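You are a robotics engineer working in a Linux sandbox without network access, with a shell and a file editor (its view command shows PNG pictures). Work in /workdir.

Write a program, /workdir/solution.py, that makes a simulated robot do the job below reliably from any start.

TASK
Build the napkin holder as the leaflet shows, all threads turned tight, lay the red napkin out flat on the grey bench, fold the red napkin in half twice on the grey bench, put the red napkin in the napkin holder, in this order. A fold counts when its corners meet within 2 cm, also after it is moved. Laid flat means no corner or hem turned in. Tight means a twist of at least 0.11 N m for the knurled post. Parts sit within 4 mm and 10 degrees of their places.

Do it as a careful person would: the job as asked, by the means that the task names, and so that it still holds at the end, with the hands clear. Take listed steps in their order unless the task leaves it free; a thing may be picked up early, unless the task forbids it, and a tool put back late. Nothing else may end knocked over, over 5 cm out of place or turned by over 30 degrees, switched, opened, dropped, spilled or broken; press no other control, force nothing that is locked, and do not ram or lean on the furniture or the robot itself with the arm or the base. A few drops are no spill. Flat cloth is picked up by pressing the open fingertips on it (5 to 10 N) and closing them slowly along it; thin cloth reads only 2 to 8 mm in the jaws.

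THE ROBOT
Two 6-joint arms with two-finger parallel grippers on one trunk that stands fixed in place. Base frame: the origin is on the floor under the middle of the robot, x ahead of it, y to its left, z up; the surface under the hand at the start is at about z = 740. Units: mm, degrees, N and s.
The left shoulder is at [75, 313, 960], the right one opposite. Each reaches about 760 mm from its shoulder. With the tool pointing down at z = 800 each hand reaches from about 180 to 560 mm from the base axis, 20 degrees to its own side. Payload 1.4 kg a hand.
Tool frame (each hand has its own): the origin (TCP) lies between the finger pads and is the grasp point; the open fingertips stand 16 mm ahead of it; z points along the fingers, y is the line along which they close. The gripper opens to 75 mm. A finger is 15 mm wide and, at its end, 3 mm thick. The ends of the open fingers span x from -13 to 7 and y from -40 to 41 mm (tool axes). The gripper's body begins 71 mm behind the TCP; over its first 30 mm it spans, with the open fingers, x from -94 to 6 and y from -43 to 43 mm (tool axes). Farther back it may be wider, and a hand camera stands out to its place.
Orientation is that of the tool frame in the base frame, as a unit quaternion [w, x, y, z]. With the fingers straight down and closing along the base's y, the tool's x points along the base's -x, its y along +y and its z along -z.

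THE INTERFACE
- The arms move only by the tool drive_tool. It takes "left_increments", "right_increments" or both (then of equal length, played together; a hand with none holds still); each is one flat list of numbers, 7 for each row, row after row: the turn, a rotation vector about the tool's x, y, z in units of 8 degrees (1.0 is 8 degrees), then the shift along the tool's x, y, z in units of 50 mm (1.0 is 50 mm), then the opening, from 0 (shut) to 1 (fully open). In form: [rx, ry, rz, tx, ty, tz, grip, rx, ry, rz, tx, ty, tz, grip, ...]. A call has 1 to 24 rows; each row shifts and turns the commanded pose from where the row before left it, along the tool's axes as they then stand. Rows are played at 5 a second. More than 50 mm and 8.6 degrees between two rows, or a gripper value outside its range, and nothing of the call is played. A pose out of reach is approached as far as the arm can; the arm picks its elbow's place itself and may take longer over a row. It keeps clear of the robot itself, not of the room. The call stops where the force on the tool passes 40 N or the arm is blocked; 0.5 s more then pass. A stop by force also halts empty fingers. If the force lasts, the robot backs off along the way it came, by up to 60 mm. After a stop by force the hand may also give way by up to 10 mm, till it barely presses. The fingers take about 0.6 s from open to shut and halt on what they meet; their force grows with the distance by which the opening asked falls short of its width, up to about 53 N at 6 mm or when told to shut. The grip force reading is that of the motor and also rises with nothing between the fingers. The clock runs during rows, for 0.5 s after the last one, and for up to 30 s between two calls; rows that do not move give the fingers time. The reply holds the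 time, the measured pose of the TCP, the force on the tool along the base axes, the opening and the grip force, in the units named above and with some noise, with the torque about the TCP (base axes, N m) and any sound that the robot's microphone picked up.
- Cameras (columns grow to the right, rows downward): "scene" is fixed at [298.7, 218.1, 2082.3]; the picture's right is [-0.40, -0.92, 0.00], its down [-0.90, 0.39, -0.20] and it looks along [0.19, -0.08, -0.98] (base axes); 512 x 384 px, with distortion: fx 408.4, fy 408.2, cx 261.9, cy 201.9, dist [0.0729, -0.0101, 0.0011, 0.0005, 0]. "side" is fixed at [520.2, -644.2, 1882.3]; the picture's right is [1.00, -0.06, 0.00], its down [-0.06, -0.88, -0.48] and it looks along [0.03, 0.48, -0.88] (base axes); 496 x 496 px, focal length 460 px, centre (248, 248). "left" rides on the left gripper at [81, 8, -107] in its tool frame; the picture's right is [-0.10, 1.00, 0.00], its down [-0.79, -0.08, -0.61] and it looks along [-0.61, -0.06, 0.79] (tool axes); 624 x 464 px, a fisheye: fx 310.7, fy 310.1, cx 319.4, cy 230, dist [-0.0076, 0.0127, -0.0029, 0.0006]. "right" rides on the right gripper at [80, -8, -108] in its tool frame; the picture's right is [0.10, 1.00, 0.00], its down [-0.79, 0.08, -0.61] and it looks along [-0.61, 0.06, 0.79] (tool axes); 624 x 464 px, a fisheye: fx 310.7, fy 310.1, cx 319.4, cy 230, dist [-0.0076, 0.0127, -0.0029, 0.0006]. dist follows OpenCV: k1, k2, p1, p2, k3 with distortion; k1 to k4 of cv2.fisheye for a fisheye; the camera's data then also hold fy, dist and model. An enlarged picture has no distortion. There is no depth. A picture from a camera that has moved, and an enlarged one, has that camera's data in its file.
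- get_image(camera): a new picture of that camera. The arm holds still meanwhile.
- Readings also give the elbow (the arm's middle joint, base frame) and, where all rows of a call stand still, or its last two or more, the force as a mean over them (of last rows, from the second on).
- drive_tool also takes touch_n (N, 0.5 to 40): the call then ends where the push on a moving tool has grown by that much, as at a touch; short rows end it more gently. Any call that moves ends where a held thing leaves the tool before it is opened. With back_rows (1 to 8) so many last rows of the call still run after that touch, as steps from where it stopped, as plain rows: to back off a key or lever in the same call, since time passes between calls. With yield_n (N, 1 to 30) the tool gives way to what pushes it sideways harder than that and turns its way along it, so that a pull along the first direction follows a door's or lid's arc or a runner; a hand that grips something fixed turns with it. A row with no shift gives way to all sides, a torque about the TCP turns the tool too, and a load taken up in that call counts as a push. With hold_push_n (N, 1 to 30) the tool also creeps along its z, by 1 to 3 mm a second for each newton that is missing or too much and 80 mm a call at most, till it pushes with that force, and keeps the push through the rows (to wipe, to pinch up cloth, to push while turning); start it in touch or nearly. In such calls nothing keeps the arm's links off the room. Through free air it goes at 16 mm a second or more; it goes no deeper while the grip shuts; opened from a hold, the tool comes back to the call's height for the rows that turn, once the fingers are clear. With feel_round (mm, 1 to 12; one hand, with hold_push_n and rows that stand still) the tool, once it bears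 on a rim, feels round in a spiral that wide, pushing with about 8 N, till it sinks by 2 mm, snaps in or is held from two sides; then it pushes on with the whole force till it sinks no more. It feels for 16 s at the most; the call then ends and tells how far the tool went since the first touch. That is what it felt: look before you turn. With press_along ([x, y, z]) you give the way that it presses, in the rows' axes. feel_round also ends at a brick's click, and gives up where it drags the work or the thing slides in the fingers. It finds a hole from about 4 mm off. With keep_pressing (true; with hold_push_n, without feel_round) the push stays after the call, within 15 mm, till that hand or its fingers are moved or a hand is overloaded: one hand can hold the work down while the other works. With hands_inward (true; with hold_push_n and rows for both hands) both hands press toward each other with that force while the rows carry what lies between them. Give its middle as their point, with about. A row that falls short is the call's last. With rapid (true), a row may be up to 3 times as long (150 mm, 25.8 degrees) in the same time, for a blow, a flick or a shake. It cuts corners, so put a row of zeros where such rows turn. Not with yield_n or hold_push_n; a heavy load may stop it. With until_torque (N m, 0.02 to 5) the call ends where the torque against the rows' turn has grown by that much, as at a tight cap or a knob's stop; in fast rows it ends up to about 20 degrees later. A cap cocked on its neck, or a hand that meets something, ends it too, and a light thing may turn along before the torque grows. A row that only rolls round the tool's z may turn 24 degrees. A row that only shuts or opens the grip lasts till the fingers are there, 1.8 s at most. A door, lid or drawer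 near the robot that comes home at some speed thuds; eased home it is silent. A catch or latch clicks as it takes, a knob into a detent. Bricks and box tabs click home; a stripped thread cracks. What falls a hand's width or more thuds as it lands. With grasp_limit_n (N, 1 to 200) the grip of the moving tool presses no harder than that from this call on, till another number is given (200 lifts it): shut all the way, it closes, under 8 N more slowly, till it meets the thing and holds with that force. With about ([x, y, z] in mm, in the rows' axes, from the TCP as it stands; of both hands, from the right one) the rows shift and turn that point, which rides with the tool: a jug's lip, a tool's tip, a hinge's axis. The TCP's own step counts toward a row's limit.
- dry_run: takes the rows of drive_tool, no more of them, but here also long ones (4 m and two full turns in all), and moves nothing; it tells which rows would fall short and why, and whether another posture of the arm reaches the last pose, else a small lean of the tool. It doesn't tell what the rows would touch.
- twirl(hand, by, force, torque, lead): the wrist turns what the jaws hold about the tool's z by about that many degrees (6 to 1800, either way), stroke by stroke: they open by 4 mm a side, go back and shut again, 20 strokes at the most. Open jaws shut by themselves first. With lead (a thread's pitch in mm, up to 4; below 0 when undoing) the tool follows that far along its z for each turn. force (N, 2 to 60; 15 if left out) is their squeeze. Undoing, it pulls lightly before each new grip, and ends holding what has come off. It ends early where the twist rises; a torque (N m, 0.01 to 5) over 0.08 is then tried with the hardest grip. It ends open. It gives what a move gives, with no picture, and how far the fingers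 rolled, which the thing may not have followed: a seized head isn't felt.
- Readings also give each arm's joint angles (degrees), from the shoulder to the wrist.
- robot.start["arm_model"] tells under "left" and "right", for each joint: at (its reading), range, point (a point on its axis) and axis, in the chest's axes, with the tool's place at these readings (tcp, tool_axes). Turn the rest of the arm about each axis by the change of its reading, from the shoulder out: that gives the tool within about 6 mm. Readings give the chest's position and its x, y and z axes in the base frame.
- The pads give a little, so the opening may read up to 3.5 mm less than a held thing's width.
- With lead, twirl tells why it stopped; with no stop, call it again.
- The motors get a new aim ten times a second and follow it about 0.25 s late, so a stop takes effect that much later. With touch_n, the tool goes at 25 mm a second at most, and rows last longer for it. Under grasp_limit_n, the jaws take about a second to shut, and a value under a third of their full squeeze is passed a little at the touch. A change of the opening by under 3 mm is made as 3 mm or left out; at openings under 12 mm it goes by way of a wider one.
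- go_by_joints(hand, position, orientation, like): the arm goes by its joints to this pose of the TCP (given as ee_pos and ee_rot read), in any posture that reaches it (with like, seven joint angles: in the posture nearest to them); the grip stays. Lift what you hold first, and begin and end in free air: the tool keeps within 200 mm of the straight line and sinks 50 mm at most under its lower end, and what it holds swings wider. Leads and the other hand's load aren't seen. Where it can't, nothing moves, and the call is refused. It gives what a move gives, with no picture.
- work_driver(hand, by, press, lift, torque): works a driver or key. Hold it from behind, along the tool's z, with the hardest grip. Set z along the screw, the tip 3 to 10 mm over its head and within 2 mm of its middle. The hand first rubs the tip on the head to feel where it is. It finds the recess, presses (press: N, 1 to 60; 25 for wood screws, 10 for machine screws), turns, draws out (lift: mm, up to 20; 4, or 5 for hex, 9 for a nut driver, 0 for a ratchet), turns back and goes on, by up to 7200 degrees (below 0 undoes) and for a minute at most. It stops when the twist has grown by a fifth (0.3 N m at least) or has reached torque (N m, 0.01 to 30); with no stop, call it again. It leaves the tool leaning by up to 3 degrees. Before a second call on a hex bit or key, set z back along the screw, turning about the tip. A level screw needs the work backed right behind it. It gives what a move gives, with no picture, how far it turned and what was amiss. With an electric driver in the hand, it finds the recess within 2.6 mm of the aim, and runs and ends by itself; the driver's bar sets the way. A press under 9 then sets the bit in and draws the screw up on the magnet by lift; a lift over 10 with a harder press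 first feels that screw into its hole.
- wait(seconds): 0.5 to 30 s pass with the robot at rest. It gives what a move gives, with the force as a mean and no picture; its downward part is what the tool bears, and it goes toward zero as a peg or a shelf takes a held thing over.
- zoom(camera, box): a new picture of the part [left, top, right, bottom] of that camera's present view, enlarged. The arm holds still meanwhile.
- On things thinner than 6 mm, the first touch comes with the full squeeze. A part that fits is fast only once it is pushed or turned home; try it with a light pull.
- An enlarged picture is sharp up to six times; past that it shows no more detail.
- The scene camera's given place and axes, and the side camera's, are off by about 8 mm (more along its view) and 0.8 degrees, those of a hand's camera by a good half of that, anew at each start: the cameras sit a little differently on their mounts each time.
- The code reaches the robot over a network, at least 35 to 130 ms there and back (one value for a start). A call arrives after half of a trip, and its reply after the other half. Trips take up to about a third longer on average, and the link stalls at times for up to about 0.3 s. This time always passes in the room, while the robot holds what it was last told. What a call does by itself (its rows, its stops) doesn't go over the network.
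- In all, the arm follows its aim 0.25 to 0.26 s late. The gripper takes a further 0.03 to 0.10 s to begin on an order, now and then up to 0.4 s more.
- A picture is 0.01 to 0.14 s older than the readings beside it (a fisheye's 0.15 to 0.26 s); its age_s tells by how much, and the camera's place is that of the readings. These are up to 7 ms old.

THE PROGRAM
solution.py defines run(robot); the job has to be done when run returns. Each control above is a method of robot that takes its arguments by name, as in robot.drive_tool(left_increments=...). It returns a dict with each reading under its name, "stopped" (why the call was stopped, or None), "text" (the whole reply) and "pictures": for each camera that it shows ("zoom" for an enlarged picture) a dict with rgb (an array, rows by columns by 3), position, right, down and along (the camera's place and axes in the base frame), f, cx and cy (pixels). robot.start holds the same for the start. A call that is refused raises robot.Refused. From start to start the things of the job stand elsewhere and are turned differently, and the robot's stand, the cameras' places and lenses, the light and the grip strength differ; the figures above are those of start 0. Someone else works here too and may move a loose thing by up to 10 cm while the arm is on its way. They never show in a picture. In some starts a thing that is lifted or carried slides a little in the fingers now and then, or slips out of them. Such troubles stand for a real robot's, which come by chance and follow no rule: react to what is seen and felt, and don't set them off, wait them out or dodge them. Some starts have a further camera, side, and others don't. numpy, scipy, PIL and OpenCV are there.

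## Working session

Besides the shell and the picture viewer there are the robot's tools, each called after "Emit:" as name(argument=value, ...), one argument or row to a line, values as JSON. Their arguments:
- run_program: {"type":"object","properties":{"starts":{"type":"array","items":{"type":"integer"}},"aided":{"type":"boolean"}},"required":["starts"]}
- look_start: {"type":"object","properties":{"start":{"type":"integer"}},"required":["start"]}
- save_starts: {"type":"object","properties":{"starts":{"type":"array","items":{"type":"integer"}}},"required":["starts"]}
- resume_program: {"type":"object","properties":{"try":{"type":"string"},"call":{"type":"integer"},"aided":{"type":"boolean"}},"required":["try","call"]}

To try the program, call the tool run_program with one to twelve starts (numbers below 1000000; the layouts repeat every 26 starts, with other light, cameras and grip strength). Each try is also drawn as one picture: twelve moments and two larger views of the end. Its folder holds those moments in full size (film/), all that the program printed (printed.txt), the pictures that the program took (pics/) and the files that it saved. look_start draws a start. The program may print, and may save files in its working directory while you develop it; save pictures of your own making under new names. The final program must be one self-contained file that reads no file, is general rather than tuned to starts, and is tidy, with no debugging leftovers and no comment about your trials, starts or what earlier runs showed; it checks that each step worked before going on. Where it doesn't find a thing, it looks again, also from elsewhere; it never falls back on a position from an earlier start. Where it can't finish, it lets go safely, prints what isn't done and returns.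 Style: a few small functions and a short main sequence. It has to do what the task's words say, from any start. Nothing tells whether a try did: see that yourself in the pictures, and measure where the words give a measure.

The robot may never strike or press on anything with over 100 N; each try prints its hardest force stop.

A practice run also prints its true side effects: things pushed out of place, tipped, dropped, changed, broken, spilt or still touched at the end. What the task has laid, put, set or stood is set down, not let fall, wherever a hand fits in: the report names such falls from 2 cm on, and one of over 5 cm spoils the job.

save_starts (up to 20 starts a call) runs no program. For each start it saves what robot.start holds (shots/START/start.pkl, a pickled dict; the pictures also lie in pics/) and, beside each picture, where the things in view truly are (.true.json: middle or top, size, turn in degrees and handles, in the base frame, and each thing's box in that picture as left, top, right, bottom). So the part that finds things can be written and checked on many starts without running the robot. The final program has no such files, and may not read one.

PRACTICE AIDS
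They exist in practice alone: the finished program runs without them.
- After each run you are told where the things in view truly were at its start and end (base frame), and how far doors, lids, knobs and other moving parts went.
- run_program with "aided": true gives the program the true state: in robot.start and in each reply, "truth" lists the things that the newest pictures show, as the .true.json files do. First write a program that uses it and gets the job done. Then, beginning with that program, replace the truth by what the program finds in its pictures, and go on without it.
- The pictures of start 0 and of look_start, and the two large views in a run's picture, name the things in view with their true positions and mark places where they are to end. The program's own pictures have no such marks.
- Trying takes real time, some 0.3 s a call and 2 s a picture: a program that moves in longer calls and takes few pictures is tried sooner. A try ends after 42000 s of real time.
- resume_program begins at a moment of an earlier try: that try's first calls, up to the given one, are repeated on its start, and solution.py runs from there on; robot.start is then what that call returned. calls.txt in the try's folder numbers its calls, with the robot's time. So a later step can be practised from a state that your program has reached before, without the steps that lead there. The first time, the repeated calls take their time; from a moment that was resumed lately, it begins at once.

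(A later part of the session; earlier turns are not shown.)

```bash
cd /workdir/dev; ./t.sh 4 380 172_start100 25-28 32-35 40-41 43-44; cd ..; cat src/e_parts.py | sed -n 1,215p
```

```text
# ---------------------------------------------------------------- the parts

def grips_along(place, width, spins=(0,), leans=(0,), depth=4.0):
    """(Tool pose, width, depth) of grips across a rod or edge that runs along the place's y, `depth` ahead of the TCP."""
    return [(place @ turn(Y, spin) @ turn(X, lean) @ turn(Z, yaw) @ DOWN @ shift(z=-depth), width, depth)
            for spin in spins for lean in leans for yaw in (90, -90)]


class Kind:
    """A sort of part. Its frame has its foot at the origin and z up as it stands in the holder."""

    def __init__(self, name, solids, hulls, grips, last_grips, turns, rests, mouth):
        self.name, self.solids, self.hulls, self.rests, self.mouth = name, solids, hulls, rests, mouth
        self.look, self.points = solids[0].look, np.concatenate([s.points for s in solids])
        self.middle = (self.points.min(0) + self.points.max(0)) / 2
        self.balls = np.array([[*carry(centre, p), max(radius, 3)] for centre, half, radius in hulls
                               for p in box(*(np.linspace(-h, h, int(h / 6) + 1 + (h > 3)) * (h > 3) for h in half))])
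        grips = last_grips + [(grip, width, depth) for grip, width, depth in grips if ball_gap(
            place_balls(grip, hand_balls(width)), self.balls + np.outer(self.balls[:, 3] > width / 2 + 2, (0, 0, 0, 4))) > -1.5]
        self.grips, self.widths, self.depths = (np.array(column) for column in zip(*grips))
        self.last = len(last_grips)
        self.turns = np.array([turn(Z, a) for a in turns])


def post_kind():
    solids = [Solid(rod((0, 0, 0), (0, 0, 42), 7.8), "dark"), Solid(rod((0, 0, 42), (0, 0, 55.8), 12.3), "dark")]
    hulls = [(shift(z=24), (0, 0, 16), 8), (shift(z=49), (0, 0, 0), 13)]
    spins = range(0, 360, 15)
    grips = [g for z, depth in ((10, 9), (18, 9), (26, 9), (13, 13), (24, 13))
             for g in grips_along(shift(z=z) @ turn(X, 90), 15.6, range(0, 360, 10), (0, 15, -15, 30, -30, 45, -45), depth)]
    grips += grips_along(shift(z=48) @ turn(X, 90), 24.8, spins, (0, -20, 20, -40), 10)
    last = [(shift(z=52) @ turn(Z, a) @ DOWN, 24.8, 0) for a in spins]
    rests = [shift(z=13) @ turn(Y, 85) @ shift(z=-28), shift(z=2), shift(z=58) @ turn(Y, 180)]
    return Kind("post", solids, hulls, grips, last, spins, rests, STUD_TOP - HOLDER_TOP)


def rail_wire():
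    bend = np.radians(np.linspace(0, 90, 5))
    half = np.r_[[[0, SOCKET_Y, 0]], np.c_[0 * bend, SOCKET_Y - 14 + 14 * np.cos(bend), 42 + 14 * np.sin(bend)]]
    return np.r_[half, half[::-1] * [1, -1, 1]]


WIRE = rail_wire()


def rail_kind():
    solids = [Solid(rod(a, b, 2.9, 10), "dark") for a, b in zip(WIRE, WIRE[1:])]
    hulls = [(shift(z=56), (0, 76, 0), 3)] + [(shift(y=y, z=27), (0, 0, 24), 3) for y in (-SOCKET_Y, SOCKET_Y)]
    grips = [g for y in (-52, 52) for g in grips_along(shift(y=y, z=56), 6, (0, 20, -20, 40, -40), (0, 20, -20, 35, -35, 50, -50))]
    grips += [g for y in (-52, 52, -62, 62, -26, 26, 0) for g in grips_along(shift(y=y, z=56), 6, (90, -90, 70, -70, 110, -110), (0, 20, -20, 35, -35), 13)]
    last = grips_along(shift(z=56), 6, (0, 7, -7, 14, -14), (0, 15, -15, 30, -30, 42, -42))
    rests = [shift(z=3) @ turn(Y, 90) @ shift(z=-28)]
    return Kind("rail", solids, hulls, grips, last, (0, 180), rests, SOCKET_TOP - HOLDER_TOP)


def plate_kind():
    solids = [Solid((box((-1, 1), (-34, 34), (1, 39))[:, None] + unit(box(*[(-1, 0, 1)] * 3))).reshape(-1, 3), "teal")]
    hulls = [(shift(z=20), (0, 33, 18), 2)]
    grips = [g for s in (1, -1) for g in grips_along(shift(y=25 * s, z=32), 4, (0,), np.array((0, 15, 30, 45, 60, 75)) * -s, 10)]
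    grips += [g for y in (-24, 24) for g in grips_along(shift(y=y, z=20), 40, (90, -90), (0, 15, -15, 30, -30), 14)]
    last = [g for y in (0, 8, -8, 18, -18) for g in grips_along(shift(y=y, z=30), 4, (0,), (0, 15, -15, 30, -30, 45, -45), 6)]
    rests = [shift(z=2) @ turn(Y, 90) @ shift(z=-20)]
    return Kind("name plate", solids, hulls, grips, last, (0, 180), rests, SLOT_TOP - HOLDER_TOP)


POST, RAIL, PLATE = post_kind(), rail_kind(), plate_kind()


class Part:
    """One part: where it is, its seat in the holder's frame, and its stand, if it has one, in the board's."""

    def __init__(self, kind, seat, stand=None):
        self.kind, self.seat, self.stand, self.balls = kind, seat, stand, kind.balls
        self.pose, self.fast, self.on_board, self.misses = None, False, stand is not None, np.zeros(len(kind.grips))

    def blocks(self):
        return [Block(self.pose @ centre, half, radius) for centre, half, radius in self.kind.hulls]

    def missed(self, number):
        """Note that a grip, and those at the same spot, did not work."""
        self.misses += norm(self.kind.grips[:, :3, 3] - at(self.kind.grips[number])) < 7

    @property
    def middle(self):
        return carry(self.pose, self.kind.middle)


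def list_parts(room):
    """The parts in the leaflet's order; rails and plate stand in their places on the board."""
    posts = [Part(POST, shift(x, STUD_Y, HOLDER_TOP)) for x in (-STUD_X, STUD_X)]
    rails = [Part(RAIL, shift(s * SOCKET_X, 0, HOLDER_TOP), shift(35 * s, 59, BOARD_TOP)) for s in (1, -1)]
    plate = Part(PLATE, shift(0, SLOT_Y, HOLDER_TOP) @ turn(Z, 90), shift(0, -128, BOARD_TOP) @ turn(Z, 90))
    room.parts = posts + rails + [plate]
    place_board(room, room.board)


# ---------------------------------------------------------------- finding the parts and what else is on the bench

def shaded(plan, view, balls):
    """The cells of a plan that balls hide from the camera."""
    mask, camera = np.zeros(plan.seen.shape, np.uint8), at(view.pose)
    for ball in balls[balls[:, 2] < camera[2] - 30]:
        scale = (plan.points[0, 0, 2] - camera[2]) / (ball[2] - camera[2])
        row, column = plan.cells(camera + (ball[:3] - camera) * scale)
        cv2.circle(mask, (int(column), int(row)), int((ball[3] * 1.15 + 3) * scale / plan.cell), 1, -1)
    return mask > 0


def bench_plan(room, view, z, cell):
    """A plan of the bench top, in which what the arms hide counts as unseen."""
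    corners = carry(room.bench, box(*np.outer(BENCH_SIZE / 2, (-1, 1)), (0,)))
    shown = view.on_level(box((0, view.size[0] - 1), (0, view.size[1] - 1), (0,))[:, :2], z) if view.hand is None else corners
    plan = Plan(view, z, np.maximum(corners.min(0), shown.min(0)), np.minimum(corners.max(0), shown.max(0)), cell)
    arms = np.concatenate([arm_balls(hand, hand.pose) for hand in room.rig.hands if hand is not view.hand])
    plan.seen &= within(plan.points, room.bench, BENCH_SIZE / 2 - 4) & ~shaded(plan, view, arms)
    return plan


def disc(radius):
    return cv2.getStructuringElement(cv2.MORPH_ELLIPSE, (2 * int(radius) + 1,) * 2)


def heap_blocks(plan, mask, height):
    """Boxes round the large patches of a mask."""
    mask = cv2.morphologyEx(cv2.morphologyEx(np.uint8(mask), cv2.MORPH_CLOSE, disc(16 / plan.cell)), cv2.MORPH_OPEN, disc(20 / plan.cell))
    blocks = []
    for contour in cv2.findContours(mask, cv2.RETR_EXTERNAL, cv2.CHAIN_APPROX_SIMPLE)[0]:
        if cv2.contourArea(contour) * plan.cell ** 2 > 6000:
            middle, size, angle = cv2.minAreaRect(np.float32(plan.place(contour[:, 0, ::-1])))
            blocks.append(Block(flat_pose(*middle, angle), (*(np.array(size) / 2 - 25), height - 30), 30))
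    return blocks


def find_clutter(room):
    """Note the napkin's heap and whatever else stands on the bench as obstacles. After mishaps the fingers may brush the heap."""
    plan = bench_plan(room, room.rig.overview(), BENCH_Z, 5.0)
    room.grey = np.median(plan.logs[plan.seen], 0)
    red, yellow, light = bench_colours(plan, room.bench)
    rough = ndimage.maximum_filter(light, 3) - ndimage.minimum_filter(light, 3)
    free = ndimage.binary_erosion(plan.seen, iterations=4) & ~within(plan.points, room.holder, HOLDER_HALF + 15)
    free &= ~within(plan.points, room.board, BOARD_HALF + 15)
    napkin, teal = free & (red > 0.3) & (red > 1.8 * yellow), free & (red < -0.2)
    others = free & ((np.hypot(red, yellow) > 0.2) | (rough > 0.22)) & ~ndimage.binary_dilation(napkin | teal, iterations=5)
    room.heap = heap_blocks(plan, napkin, 34 if room.mishaps < 2 else 0)
    room.clutter = heap_blocks(plan, teal, 90) + heap_blocks(plan, others, 280)


def template(kind, lying, ray, cell):
    """Weights that are positive on a part's outline as seen along a ray, and negative just round it."""
    span = int((np.ptp(kind.points, axis=0).max() / 2 + 30) / cell)
    mask = np.zeros((2 * span + 1,) * 2, np.uint8)
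    for solid in kind.solids:
        points = carry(lying, solid.points)
        flat = points[:, :2] - np.outer(points[:, 2] - 10, ray[:2] / ray[2])
        cv2.fillConvexPoly(mask, cv2.convexHull(np.int32(16 * (flat[:, ::-1] / cell + span))), 1, shift=4)
    band = cv2.dilate(mask, disc(7 / cell)) - mask
    return np.float32(mask / mask.sum() - band / band.sum())


def likeness(room, plan, look):
    """For each cell of a plan, from 0 to 1, how much it looks like a teal or a dark grey thing."""
    logs = plan.logs - room.grey
    red, yellow, light = logs[..., 0] - logs[..., 1], logs[..., 1] - logs[..., 2], logs.mean(-1)
    if look == "teal":
        return np.clip(-red / 0.25, 0, 1)
    shade = np.clip(cv2.morphologyEx(light, cv2.MORPH_CLOSE, disc(20 / plan.cell)), -0.5, 0)
    dark = np.clip(2 * shade - 3 * light - 1.05, 0, 1) * np.clip(2.2 - 8 * np.hypot(red, yellow), 0, 1)
    return cv2.morphologyEx(np.float32(dark), cv2.MORPH_CLOSE, disc(3 / plan.cell))


def spots(room, part, view):
    """The likeliest poses of a part that lies loose in a picture, and how well each fits."""
    kind, plan = part.kind, bench_plan(room, view, BENCH_Z + 12, 1.5)
    known = [place_balls(p.pose, p.balls) for p in room.parts if p is not part and p.pose is not None and p.kind.look == kind.look]
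    known.append(place_balls(room.holder, np.c_[SLOT_MARK, np.full(len(SLOT_MARK), 10)]))
    known += [place_balls(view.tool, hand_balls(view.width))] if view.hand else []
    score = np.float32(np.where(shaded(plan, view, np.concatenate(known)), 0.3, likeness(room, plan, kind.look)) * plan.seen)
    ways = [(turn(Z, yaw) @ rest, 0.7 if i else 1) for i, rest in enumerate(kind.rests) for yaw in range(0, 1 if i else 360, 6)]
    ray = unit(plan.points[plan.seen].mean(0) - at(view.pose))
    best, which = np.zeros(score.shape), np.zeros(score.shape, int)
    for i, (lying, weight) in enumerate(ways):
        fits = weight * cv2.filter2D(score, -1, template(kind, lying, ray, plan.cell), borderType=cv2.BORDER_CONSTANT)
        best, which = np.maximum(best, fits), np.where(fits > best, i, which)
    found = []
    for cell in sorted(map(tuple, np.argwhere((best == ndimage.maximum_filter(best, 21)) & (best > 0.3))), key=lambda cell: -best[cell])[:3]:
        guess = flat_pose(*plan.place(cell), 0) @ ways[which[cell]][0]
        rise = carry(bedded(room, kind, guess), kind.middle)[2] - carry(guess, kind.middle)[2]
        found.append((best[cell], bedded(room, kind, moved(guess, rise * ray / ray[2]))))
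    return found


def bedded(room, kind, where):
    """The pose near a given one in which a loose part rests on the bench and the boards."""
    skin = np.concatenate([np.linspace(*np.split(s.points, 2), 12) for s in kind.solids]).reshape(-1, 3)
    middle, axis = carry(where, kind.middle), np.cross(where[:3, 2], Z)
    best = (np.inf, None)
    for angle in range(-24, 25) if norm(axis) > 0.5 else [0]:
        tilted = pose(middle) @ turn(axis, angle) @ pose(-middle) @ where
        points = carry(tilted, skin)
        floor = BENCH_Z + BOARD_TOP * within(points, room.board, BOARD_HALF) + HOLDER_TOP * within(points, room.holder, HOLDER_HALF)
        lift = (floor - points[:, 2]).max()
        if lift < best[0]:
            best = (lift, moved(tilted, lift * Z))
    return best[1]


def screens(room, view, camera, but, error):
    """What may hide a part from a camera: the boards' fittings, the other parts and the hands. The other hand shares the error of the part's pose."""
    out = [([room.holder], HOLDER[1:]), ([room.board], BOARD[1:])] + own_hand(view, camera)
    out += [([*error, hand.pose], gripper(hand.width)) for hand in room.rig.hands if view.hand and hand is not view.hand]
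    out += [([p.pose], p.kind.solids) for p in room.parts if p is not but and p.pose is not None]
    far = norm(but.middle - at(view.pose)) + 20
    return [(chain, [s for s in solids if norm(carry(resolve(chain), s.points) - at(view.pose)).min() < far]) for chain, solids in out]
```

View /workdir/a.png

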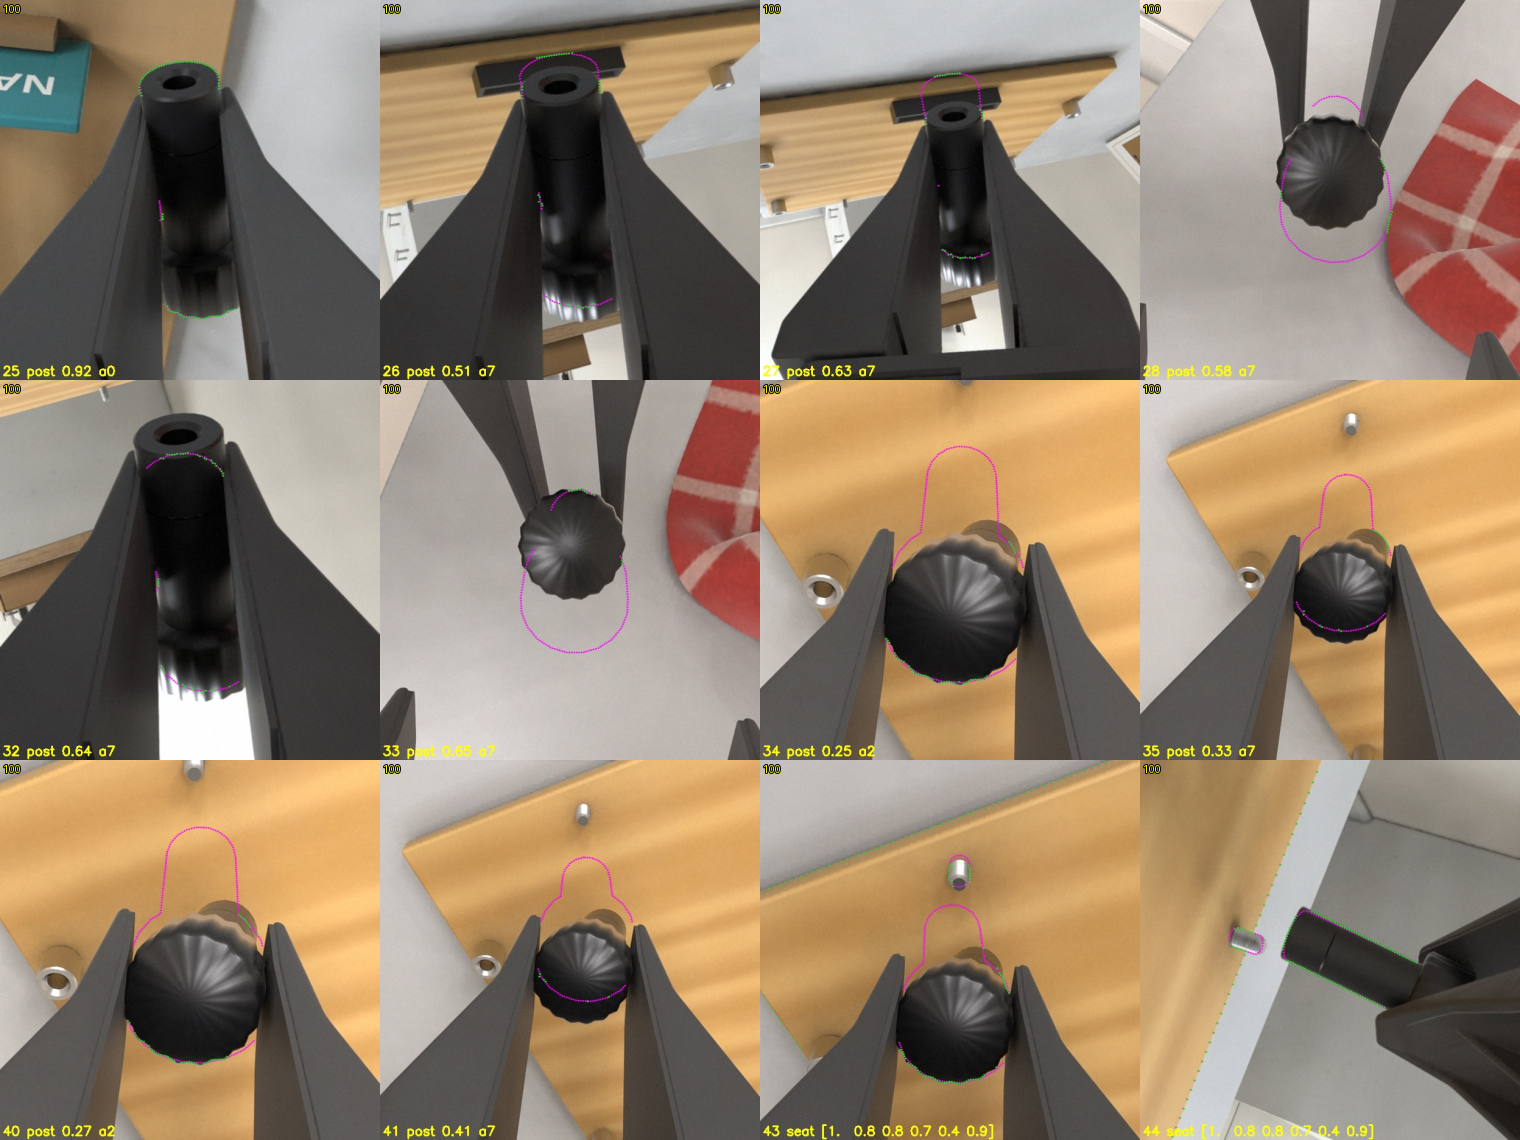

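```bash
cd /workdir; ./py - <<'E'
import re,glob,collections
L=collections.defaultdict(list);first=collections.Counter()
for f in sorted(glob.glob('runs/1[67]?_start*/log.txt')):
    run=f.split('/')[1]
    if int(run[:3])<164: continue
    t=open(f).read()
    for m in re.finditer(r'((?:   t\d+ post [\d.]+ a\d+\n)+)   t\d+ holder [\d.]+\n   t\d+ seat \[(.*)\]',t):
        s=re.findall(r'post ([\d.]+)',m[1]); L['right'].append((s[-1],m[2].split()[-2:],run))
    for m in re.finditer(r'meeting.*\n((?:   t\d+ post [\d.]+ a\d+\n)+)(.*)',t):
        s=re.findall(r'post ([\d.]+)',m[1]); L['meet'].append((s,m[2].strip()[:42],run))
    for m in re.finditer(r'   push (\w+)[a-z ]* (\d+) ',t):
        first[m[1],min(int(m[2]),2)]+=1
print(len(L['right']),sorted(L['right'])[:8])
print(len(L['meet']))
for x in sorted(L['meet'],key=lambda x:min(x[0]))[:14]: print(x)
print(sorted(first.items()))
E
sed -n 215,275p src/e_parts.py
```

```text
113 [('0.41', ['0.4', '0.9'], '172_start100'), ('0.67', ['0.8', '0.7'], '167_start68'), ('0.67', ['0.8', '1.'], '171_start123'), ('0.73', ['0.8', '0.7'], '167_start52'), ('0.73', ['0.8', '0.8'], '172_start111'), ('0.73', ['0.9', '0.7'], '168_start60'), ('0.76', ['0.8', '1.'], '172_start123'), ('0.76', ['0.9', '0.7'], '167_start59')]
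151
(['0.94', '0.08'], 'STORY [the right hand does not see ]', '171_start102')
(['0.90', '0.08'], 'STORY [the right hand does not see ]', '171_start102')
(['0.92', '0.09'], 'STORY [the right hand does not see ]', '171_start102')
(['0.92', '0.10'], 'STORY [the right hand does not see ]', '171_start102')
(['0.98', '0.11'], 'STORY [the right hand does not see ]', '171_start102')
(['0.82', '0.11'], 'STORY [the right hand does not see ]', '171_start102')
(['0.93', '0.12'], 'STORY [the right hand does not see ]', '171_start102')
(['0.81', '0.12'], 'STORY [the right hand does not see ]', '171_start102')
(['0.92', '0.14'], 'STORY [the right hand does not see ]', '171_start102')
(['0.86', '0.16'], 'STORY [the right hand does not see ]', '171_start102')
(['0.88', '0.18'], 'STORY [the right hand does not see ]', '171_start102')
(['0.92', '0.20'], 'STORY [the right hand does not see ]', '171_start102')
(['0.85', '0.20'], 'STORY [the right hand does not see ]', '171_start102')
(['0.85', '0.20'], 'STORY [the right hand does not see ]', '171_start102')
[(('name', 0), 56), (('name', 1), 22), (('name', 2), 83), (('post', 0), 113), (('post', 1), 15), (('post', 2), 22), (('rail', 0), 124), (('rail', 1), 36), (('rail', 2), 92)]
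    return [(chain, [s for s in solids if norm(carry(resolve(chain), s.points) - at(view.pose)).min() < far]) for chain, solids in out]


def outskirts(part, margin):
    return carry(part.pose, part.kind.points + margin * np.sign(part.kind.points - part.kind.middle))


def enlarge(room, view, part, margin):
    return room.rig.zoom(view, outskirts(part, margin), 104 if view.hand else 86)


def match(room, part, near, mm, degrees, axes=np.eye(4)):
    """How well a picture shows a part near its pose, which is doubtful by so much along and about the axes; and the pose that fits best."""
    middle, chance = pose(part.middle, axes), np.random.default_rng(0)
    guess, camera = Unknown(middle, mm, degrees), [near.tool, near.hand.mount] if near.hand else [near.pose]
    sight = Sight(near, camera, [guess, inv(middle) @ part.pose], part.kind.solids, screens(room, near, camera, part, [guess, inv(middle)]))
    reach = 2 * np.max(mm) * near.focal[0] / norm(part.middle - at(near.pose))
    whole = len(Sight(near, camera, [part.pose], part.kind.solids).contour(4.0)[0])
    best, likeliest = (0.0, part.pose), sight.best_shift(guess, chance.normal(0, (1.2, 1.2, 1.2, 0, 0, 0), (500, 6)))
    for attempt in range(8):
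        guess.step = likeliest if attempt == 2 else chance.normal(0, 0.6 * (attempt > 2), 6)
        share = fit([sight], [guess], np.geomspace(np.clip(reach / (3 if attempt else 1), 6, 90), 2, 10))
        share *= min(1, sight.expected / max(40, 0.2 * whole))
        if share > best[0]:
            best = (share, resolve(sight.body))
        if best[0] > 0.8 or (attempt > 1 and best[0] < 0.3):
            break
    trace(sight, f"{part.kind.name} {best[0]:.2f} a{attempt}")
    return best


def measure(room, part, view, mm, degrees, axes=np.eye(4), least=0.62):
    """Correct a part's pose from a picture; tells whether it was seen."""
    share, found = match(room, part, enlarge(room, view, part, 2 * np.max(mm) + 3), mm, degrees, axes)
    if share > least:
        part.pose = found
        print("      ", truth_of(room, part))
    return share > least


def sight_board(room, view):
    """How well a hand's camera shows the parts board about where it lay, and the pose that fits best."""
    camera, board = [view.tool, view.hand.mount], Unknown(room.board, (9, 9, 4), (1.5, 1.5, 2.5))
    sight = Sight(view, camera, [board], BOARD, own_hand(view, camera) + [([board, p.stand], p.kind.solids) for p in room.parts if p.on_board])
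    share = fit([sight], [board], WIDE_SEARCH)
    trace(sight, f"board {share:.2f}")
    return share, board.value


def darkest_rail(view, choices):
    """Of some poses of a rail, each with a handicap, the one in which its wire best covers the thin dark lines of a picture."""
    light = np.log(cv2.GaussianBlur(view.rgb.astype(np.float32), (0, 0), 1).mean(-1) + 20)
    backdrop, hand = cv2.morphologyEx(light, cv2.MORPH_CLOSE, disc(17)), np.zeros(light.shape, np.uint8)
    thin = np.clip(2 * (backdrop - light), 0, 1) - 0.5
    if view.hand:
        for solid in gripper(view.width):
            cv2.fillConvexPoly(hand, cv2.convexHull(np.int32(view.project(carry(view.tool, solid.points)))), 1)
        thin *= np.clip(2 * (backdrop - np.median(light[hand > 0])) - 0.7, 0, 1) * (hand == 0)
    wire = np.concatenate([np.linspace(a, b, int(norm(b - a)), endpoint=False) for a, b in zip(WIRE, WIRE[1:])])

    def merit(choice):
```

```bash
cd /workdir; ./py - <<'E'
from sub import sub
sub('f_assemble.py','''    for mm in (2, 7):
        share, found = match(room, part, enlarge(room, view, part, 2 * mm + 3), (mm, 0.5, mm), (3, 2.5 * mm, 3), hand.pose)
        best = max(best, share)
        if share > 0.62:
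            part.pose, hand.grasp = found, inv(hand.pose) @ found
            break
    return best > 0.38
''','''    for mm, least in ((2, 0.62), (7, 0.75 if part.kind is POST else 0.62)):
        share, found = match(room, part, enlarge(room, view, part, 2 * mm + 3), (mm, 0.5, mm), (3, 2.5 * mm, 3), hand.pose)
        best = max(best, share)
        if share > least:
            part.pose, hand.grasp = found, inv(hand.pose) @ found
            break
    return best > (0.52 if part.kind is POST and hand.grip < POST.last else 0.38)
''')
sub('f_assemble.py','''def push_in(room, part, seat, depth):''','''def lower(hand, above, by, stepwise):
    """Go down from a pose and press lightly; returns the aim. Steps keep sticking joints from leading the hand astray."""
    hand.go(above)
    hand.settle(above, 0.5)
    bottom = hand.aim[2, 3] - by
    for sunk in (3, 5) if stepwise else ():
        hand.settle(moved(above, -sunk * Z), 0.7, 2)
    down = moved(hand.aim, (bottom - hand.aim[2, 3]) * Z)
    hand.follow(hand.line(down, 4) + [hand.pushing(down, -3 * Z, at(hand.grasp))] * 2)
    return down


def push_in(room, part, seat, depth):''')
sub('f_assemble.py','''        hand.go(above)
        hand.settle(above, 0.5)
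        down = moved(hand.aim, -(kind.mouth + 1) * Z)
        hand.follow(hand.line(down, 4) + [hand.pushing(down, -3 * Z, at(hand.grasp))] * 2)
        heights''','''        down = lower(hand, above, kind.mouth + 1, fresh % 2 == (kind is POST))
        heights''')
E
cat tests/hooks.py | head -70; cat tests/asm3.py; sed -n '/^PATIENCE/,$p' src/i_napkin.py | tail -90
```

```text
CAP = 4500; EXTRA = 3; TWISTED = (54, 90, 123, 104, 109, 111)
def tcs(room):
    t = things(room.rig, 'red napkin'); return np.array(t[0]['own_corners']) + room.off if t else np.zeros((4, 3))
def pair_gaps(tc): return sorted(round(float(norm(tc[a] - tc[b]))) for a, b in itertools.combinations(range(4), 2))
def state(room, frame):
    tc = tcs(room); p = carry(inv(frame), tc)
    return f'{pair_gaps(tc)[1]:3d} {pair_gaps(tc)[-1]:3d} x' + ' '.join('%4.0f' % v for v in p[:, 0]) + ' y' + ' '.join('%4.0f' % v for v in p[:, 1]) + ' z' + ' '.join('%3.0f' % v for v in p[:, 2])
def _wrap():
    g = globals(); o = dict(g)
    def find_napkin(room):
        c = o['find_napkin'](room); z = c.view = room.rig.last_zoom; count[0] += 1; c.name = f'n{count[0]:02d}'
        z.truth = things(room.rig, 'red napkin'); z.grey = room.grey; z.off = room.off; z.level = c.level; z.holder = room.holder; keep(z, c.name)
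        c.open = z.truth[0]['lies_open'] if z.truth else -1; c.tc = tcs(room); cur['c'] = c
        if 'move' in cur: print('ST laid', state(room, cur['move'].start if isinstance(cur['move'], Tweak) else getattr(cur['move'], 'end', cur['move'].stops[-1])))
        if story and story[-1][0].isdigit(): return c
        checkpoint(room, c.name); clock(room, f'{c.name} open {c.open} share {c.share:.2f} size {c.rectangle()[1].round()}')
        gp = pair_gaps(c.tc)
        tell(f'{count[0]}:' + (f'{c.share * 100:.0f}%' if not z.truth else f'<{gp[-1]}>' if gp[-1] < 60 else f'({gp[0]},{gp[1]})' if gp[1] < 45 else f'{c.open * 100:.0f}'))
        return c
    def persist(room, what, step, recover, most=10):
        def guarded(f):
            def call():
                hot(room.rig.robot)
                try: return f()
                except Failed as e: tell(f'[{str(e)[:28]}]'); raise
                except Exception as e:
                    print(_tb.format_exc()); tell(f'BUG {e!r}'[:60])
                    raise Mishap('bug')
            return call
        return o['persist'](room, what, guarded(step), guarded(recover), most)
    def build_holder(room):
        o['build_holder'](room); checkpoint(room, 'built'); clock(room, 'built'); tell(f'BUILT{(_tm.time() - cur["t0"]) / 60:.0f}')
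    def drag_holder(room, *a):
        tell('drag'); return o['drag_holder'](room, *a)
    def spread(room, folds):
        c = o['spread'](room, folds)
        tell(f'FLAT{(_tm.time() - cur["t0"]) / 60:.0f}'); return c
    def stow(room, folds):
        o['stow'](room, folds); tell(f'DONE{(_tm.time() - cur["t0"]) / 60:.0f}')
        for _ in range(EXTRA):
            hot(room.rig.robot); c = cur['c']; s = plan_stow(room, crease_pinches(c, folds))
            if not s: tell('noplan'); break
            try: s.play(c); folds.follow(s)
            except Mishap as e: tell(f'[{str(e)[:28]}]'); let_go_and_look(room)
            if folds.gap(find_napkin(room)) > 70: break
    first, gap = Folds.check_first, Folds.gap
    def note(f, c):
        c.view.ways = f.inward, f.opened; c.view.own = [c.margin(w) - f.brim(c, w) for w in (f.opened, square_to(f.opened), -f.opened, -square_to(f.opened))]; keep(c.view, c.name)
    def check_first(f, c):
        note(f, c); tell('b' + ','.join('%.0f' % f.brim(c, f.opened, a) for a in (150, 0, -150))); first(f, c)
    def gapped(f, c):
        note(f, c); g = gap(f, c); tell(f'e{g:.0f}'); return g
    Folds.check_first, Folds.gap = check_first, gapped
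    def player(play):
        def wrapped(d, cloth):
            kind = ('STOW' if d.end[2, 3] > 748 else 'R') + f'{d.roll}' * (d.roll < 28) if isinstance(d, Scoop) else {HEM_PULL[0][0]: 'H', ROUGH_PULL[0][0]: 'u' if any(p[1].opening == 36 for p in d.grips.values()) else 'r', FOLD_PULL[0][0]: 'F'}[d.pull[0][0]] if hasattr(d, 'pull') else 'w' if isinstance(d, Tweak) else 'i' if isinstance(d, Iron) else 's' if d.widest > d.span else 'T'
            tell(kind + '*' * (len(d.grips) == 1)); cur['move'] = d; print('ST from', state(d.room, d.start), round(d.cost) if d.grips else None, at(d.start).round(), at(d.stops[-1]).round())
            cloth.view.marks = [(p[1].place - 19 * p[1].closing, p[1].place + 19 * p[1].closing) for p in d.grips.values()]; keep(cloth.view, cloth.name)
            return play(d, cloth)
        return wrapped
    Drape.play, Slide.play, Tweak.play, Iron.play = player(Drape.play), player(Slide.play), player(Tweak.play), player(Iron.play)
    g.update(find_napkin=find_napkin, persist=persist, build_holder=build_holder, drag_holder=drag_holder, spread=spread, stow=stow)
_wrap()
def snap(room, name, cams):
    for cam in cams:
        try: v = room.rig.picture(cam) if cam == 'side' else getattr(room.rig, cam).picture()
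        except Exception: continue
        cv2.imwrite(f'{cur["c"].name}_{name}_{cam}.jpg', v.rgb[..., ::-1])
def watch_hang(d):
    if d.pull[0][0][1] < 300:
CAP = 1740
def heights(room):
    room.rig.robot.get_image(camera='scene')
    tell('Z' + ','.join('%.0f' % t['centre'][2] for t in room.rig.robot.truth if 'centre' in t and any(k in t['name'] for k in ('rail', 'post', 'plate')) and 'board' not in t['name']))
def serve_napkin(room):
    heights(room)
    if start_no() in TWISTED:
        with contextlib.suppress(Failed):
            persist(room, 'drag', lambda: 'twisted' in cur or drag_holder(room, lambda room, h: min(3, norm(at(h) - at(room.holder)) / 9)), lambda: relocate_boards(room), 2)
        heights(room); tell(f'loose{room.rig.loose}'); room.rig.loose = 1
        secure_rails(room); heights(room)
    folds.check_first(cloth)
    if folds.brim(cloth, folds.opened) < 6 - len(moves):
        return plan_tweak(room, cloth, folds), "w"
    if "t" in moves and (fold := plan_second_fold(room, cloth, folds)).grips:
        return fold, "f"
    return plan_turn(room, cloth, folds), "t"


def fold_again(room, folds):
    moves = ""

    def step():
        nonlocal moves
        cloth = find_napkin(room)
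        move, letter = next_folding(room, cloth, folds, moves)
        expect(moves.count(letter) < 3, "the lower hem cannot be pinched")
        move.play(cloth)
        folds.follow(move)
        moves += letter
        return letter == "f"
    persist(room, "fold the napkin again", step, lambda: let_go_and_look(room), 6)


def next_scoop(room, cloth, folds, gap, moves):
    """The scoop that is due after the moves so far, and its letter: s into the holder, r on to the bench."""
    pinches, inside = crease_pinches(cloth, folds), in_holder(room, cloth.centre)
    expect(gap < MEETING + (50 if inside else max(0, 12 - 4 * moves.count("r"))), "the corners of the second fold do not meet")
    if (not moves.endswith("sss") if inside else gap < MEETING) and (scoop := plan_stow(room, pinches)):
        return scoop, "s"
    scoop = plan_relay(room, pinches)
    expect(scoop, "the hands cannot take the folded napkin")
    return scoop, "r"


def stow(room, folds):
    """Draw the holder near, and put the napkin in it. While its corners only nearly meet, it is lifted and pulled out afresh."""
    moves, drags = "", 0

    def step():
        nonlocal moves, drags
        secure_rails(room)
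        cloth = find_napkin(room)
        gap = folds.gap(cloth)
        if gap < MEETING and in_holder(room, cloth.outline).all():
            return True
        if gap < MEETING and not in_holder(room, cloth.centre) and central(room, room.holder) < (2.9, 2.8, 2.7, 0)[drags]:
            drags += 1
            return move_holder(room, cloth, central)
        scoop, letter = next_scoop(room, cloth, folds, gap, moves)
        scoop.play(cloth)
        folds.follow(scoop)
        moves, drags, room.mishaps = moves + letter, min(drags, 1), 0
    persist(room, "put the napkin in the holder", step, lambda: let_go_and_look(room), 5)


def serve_napkin(room):
    """A napkin that has come to lie badly is spread and folded afresh."""
    room.heap, folds = [], None
    for _ in range(20):
        try:
            folds = Folds(spread(room, folds), fold_once(room))
            fold_again(room, folds)
            return stow(room, folds)
        except Failed as failure:
            expect(room.rig.reply["time"] < PATIENCE, failure)
            print(f"Beginning again with the napkin: {failure}.")
    raise Failed("the napkin does not come to lie folded in the holder")


def clear_hands(room):
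    """Set down what the hands still hold, and move them out of the way."""
    for hand in room.rig.hands:
        with contextlib.suppress(Failed):
            if hand.part:
                put_down(room, hand)
        with contextlib.suppress(Failed):
            park(room, hand)


def run(robot):
    room, left = Room(robot), "building the holder, and laying out, folding and stowing the napkin"
    try:
        persist(room, "survey the bench", lambda: survey(room) or True, lambda: park(room, *room.rig.hands), 2)
        build_holder(room)
        left = "laying out, folding and stowing the napkin"
        serve_napkin(room)
        print("Done: the folded napkin lies in the finished holder.")
    except (Failed, robot.Refused) as failure:
        print(f"Not done: {left} ({failure}).")
    clear_hands(room)
```

```bash
cd /workdir; sed -i 's/TWISTED = (54, 90, 123, 104, 109, 111)/TWISTED = ()/' tests/hooks.py; sed -i 's/^CAP = 1740/CAP = 1500/' tests/asm3.py; rm -f hot.py stop; python3 build.py tests/hooks.py tests/full0.py tests/asm3.py; ./py -c "import ast;ast.parse(open('solution.py').read())"
```

```text
(no output)
```

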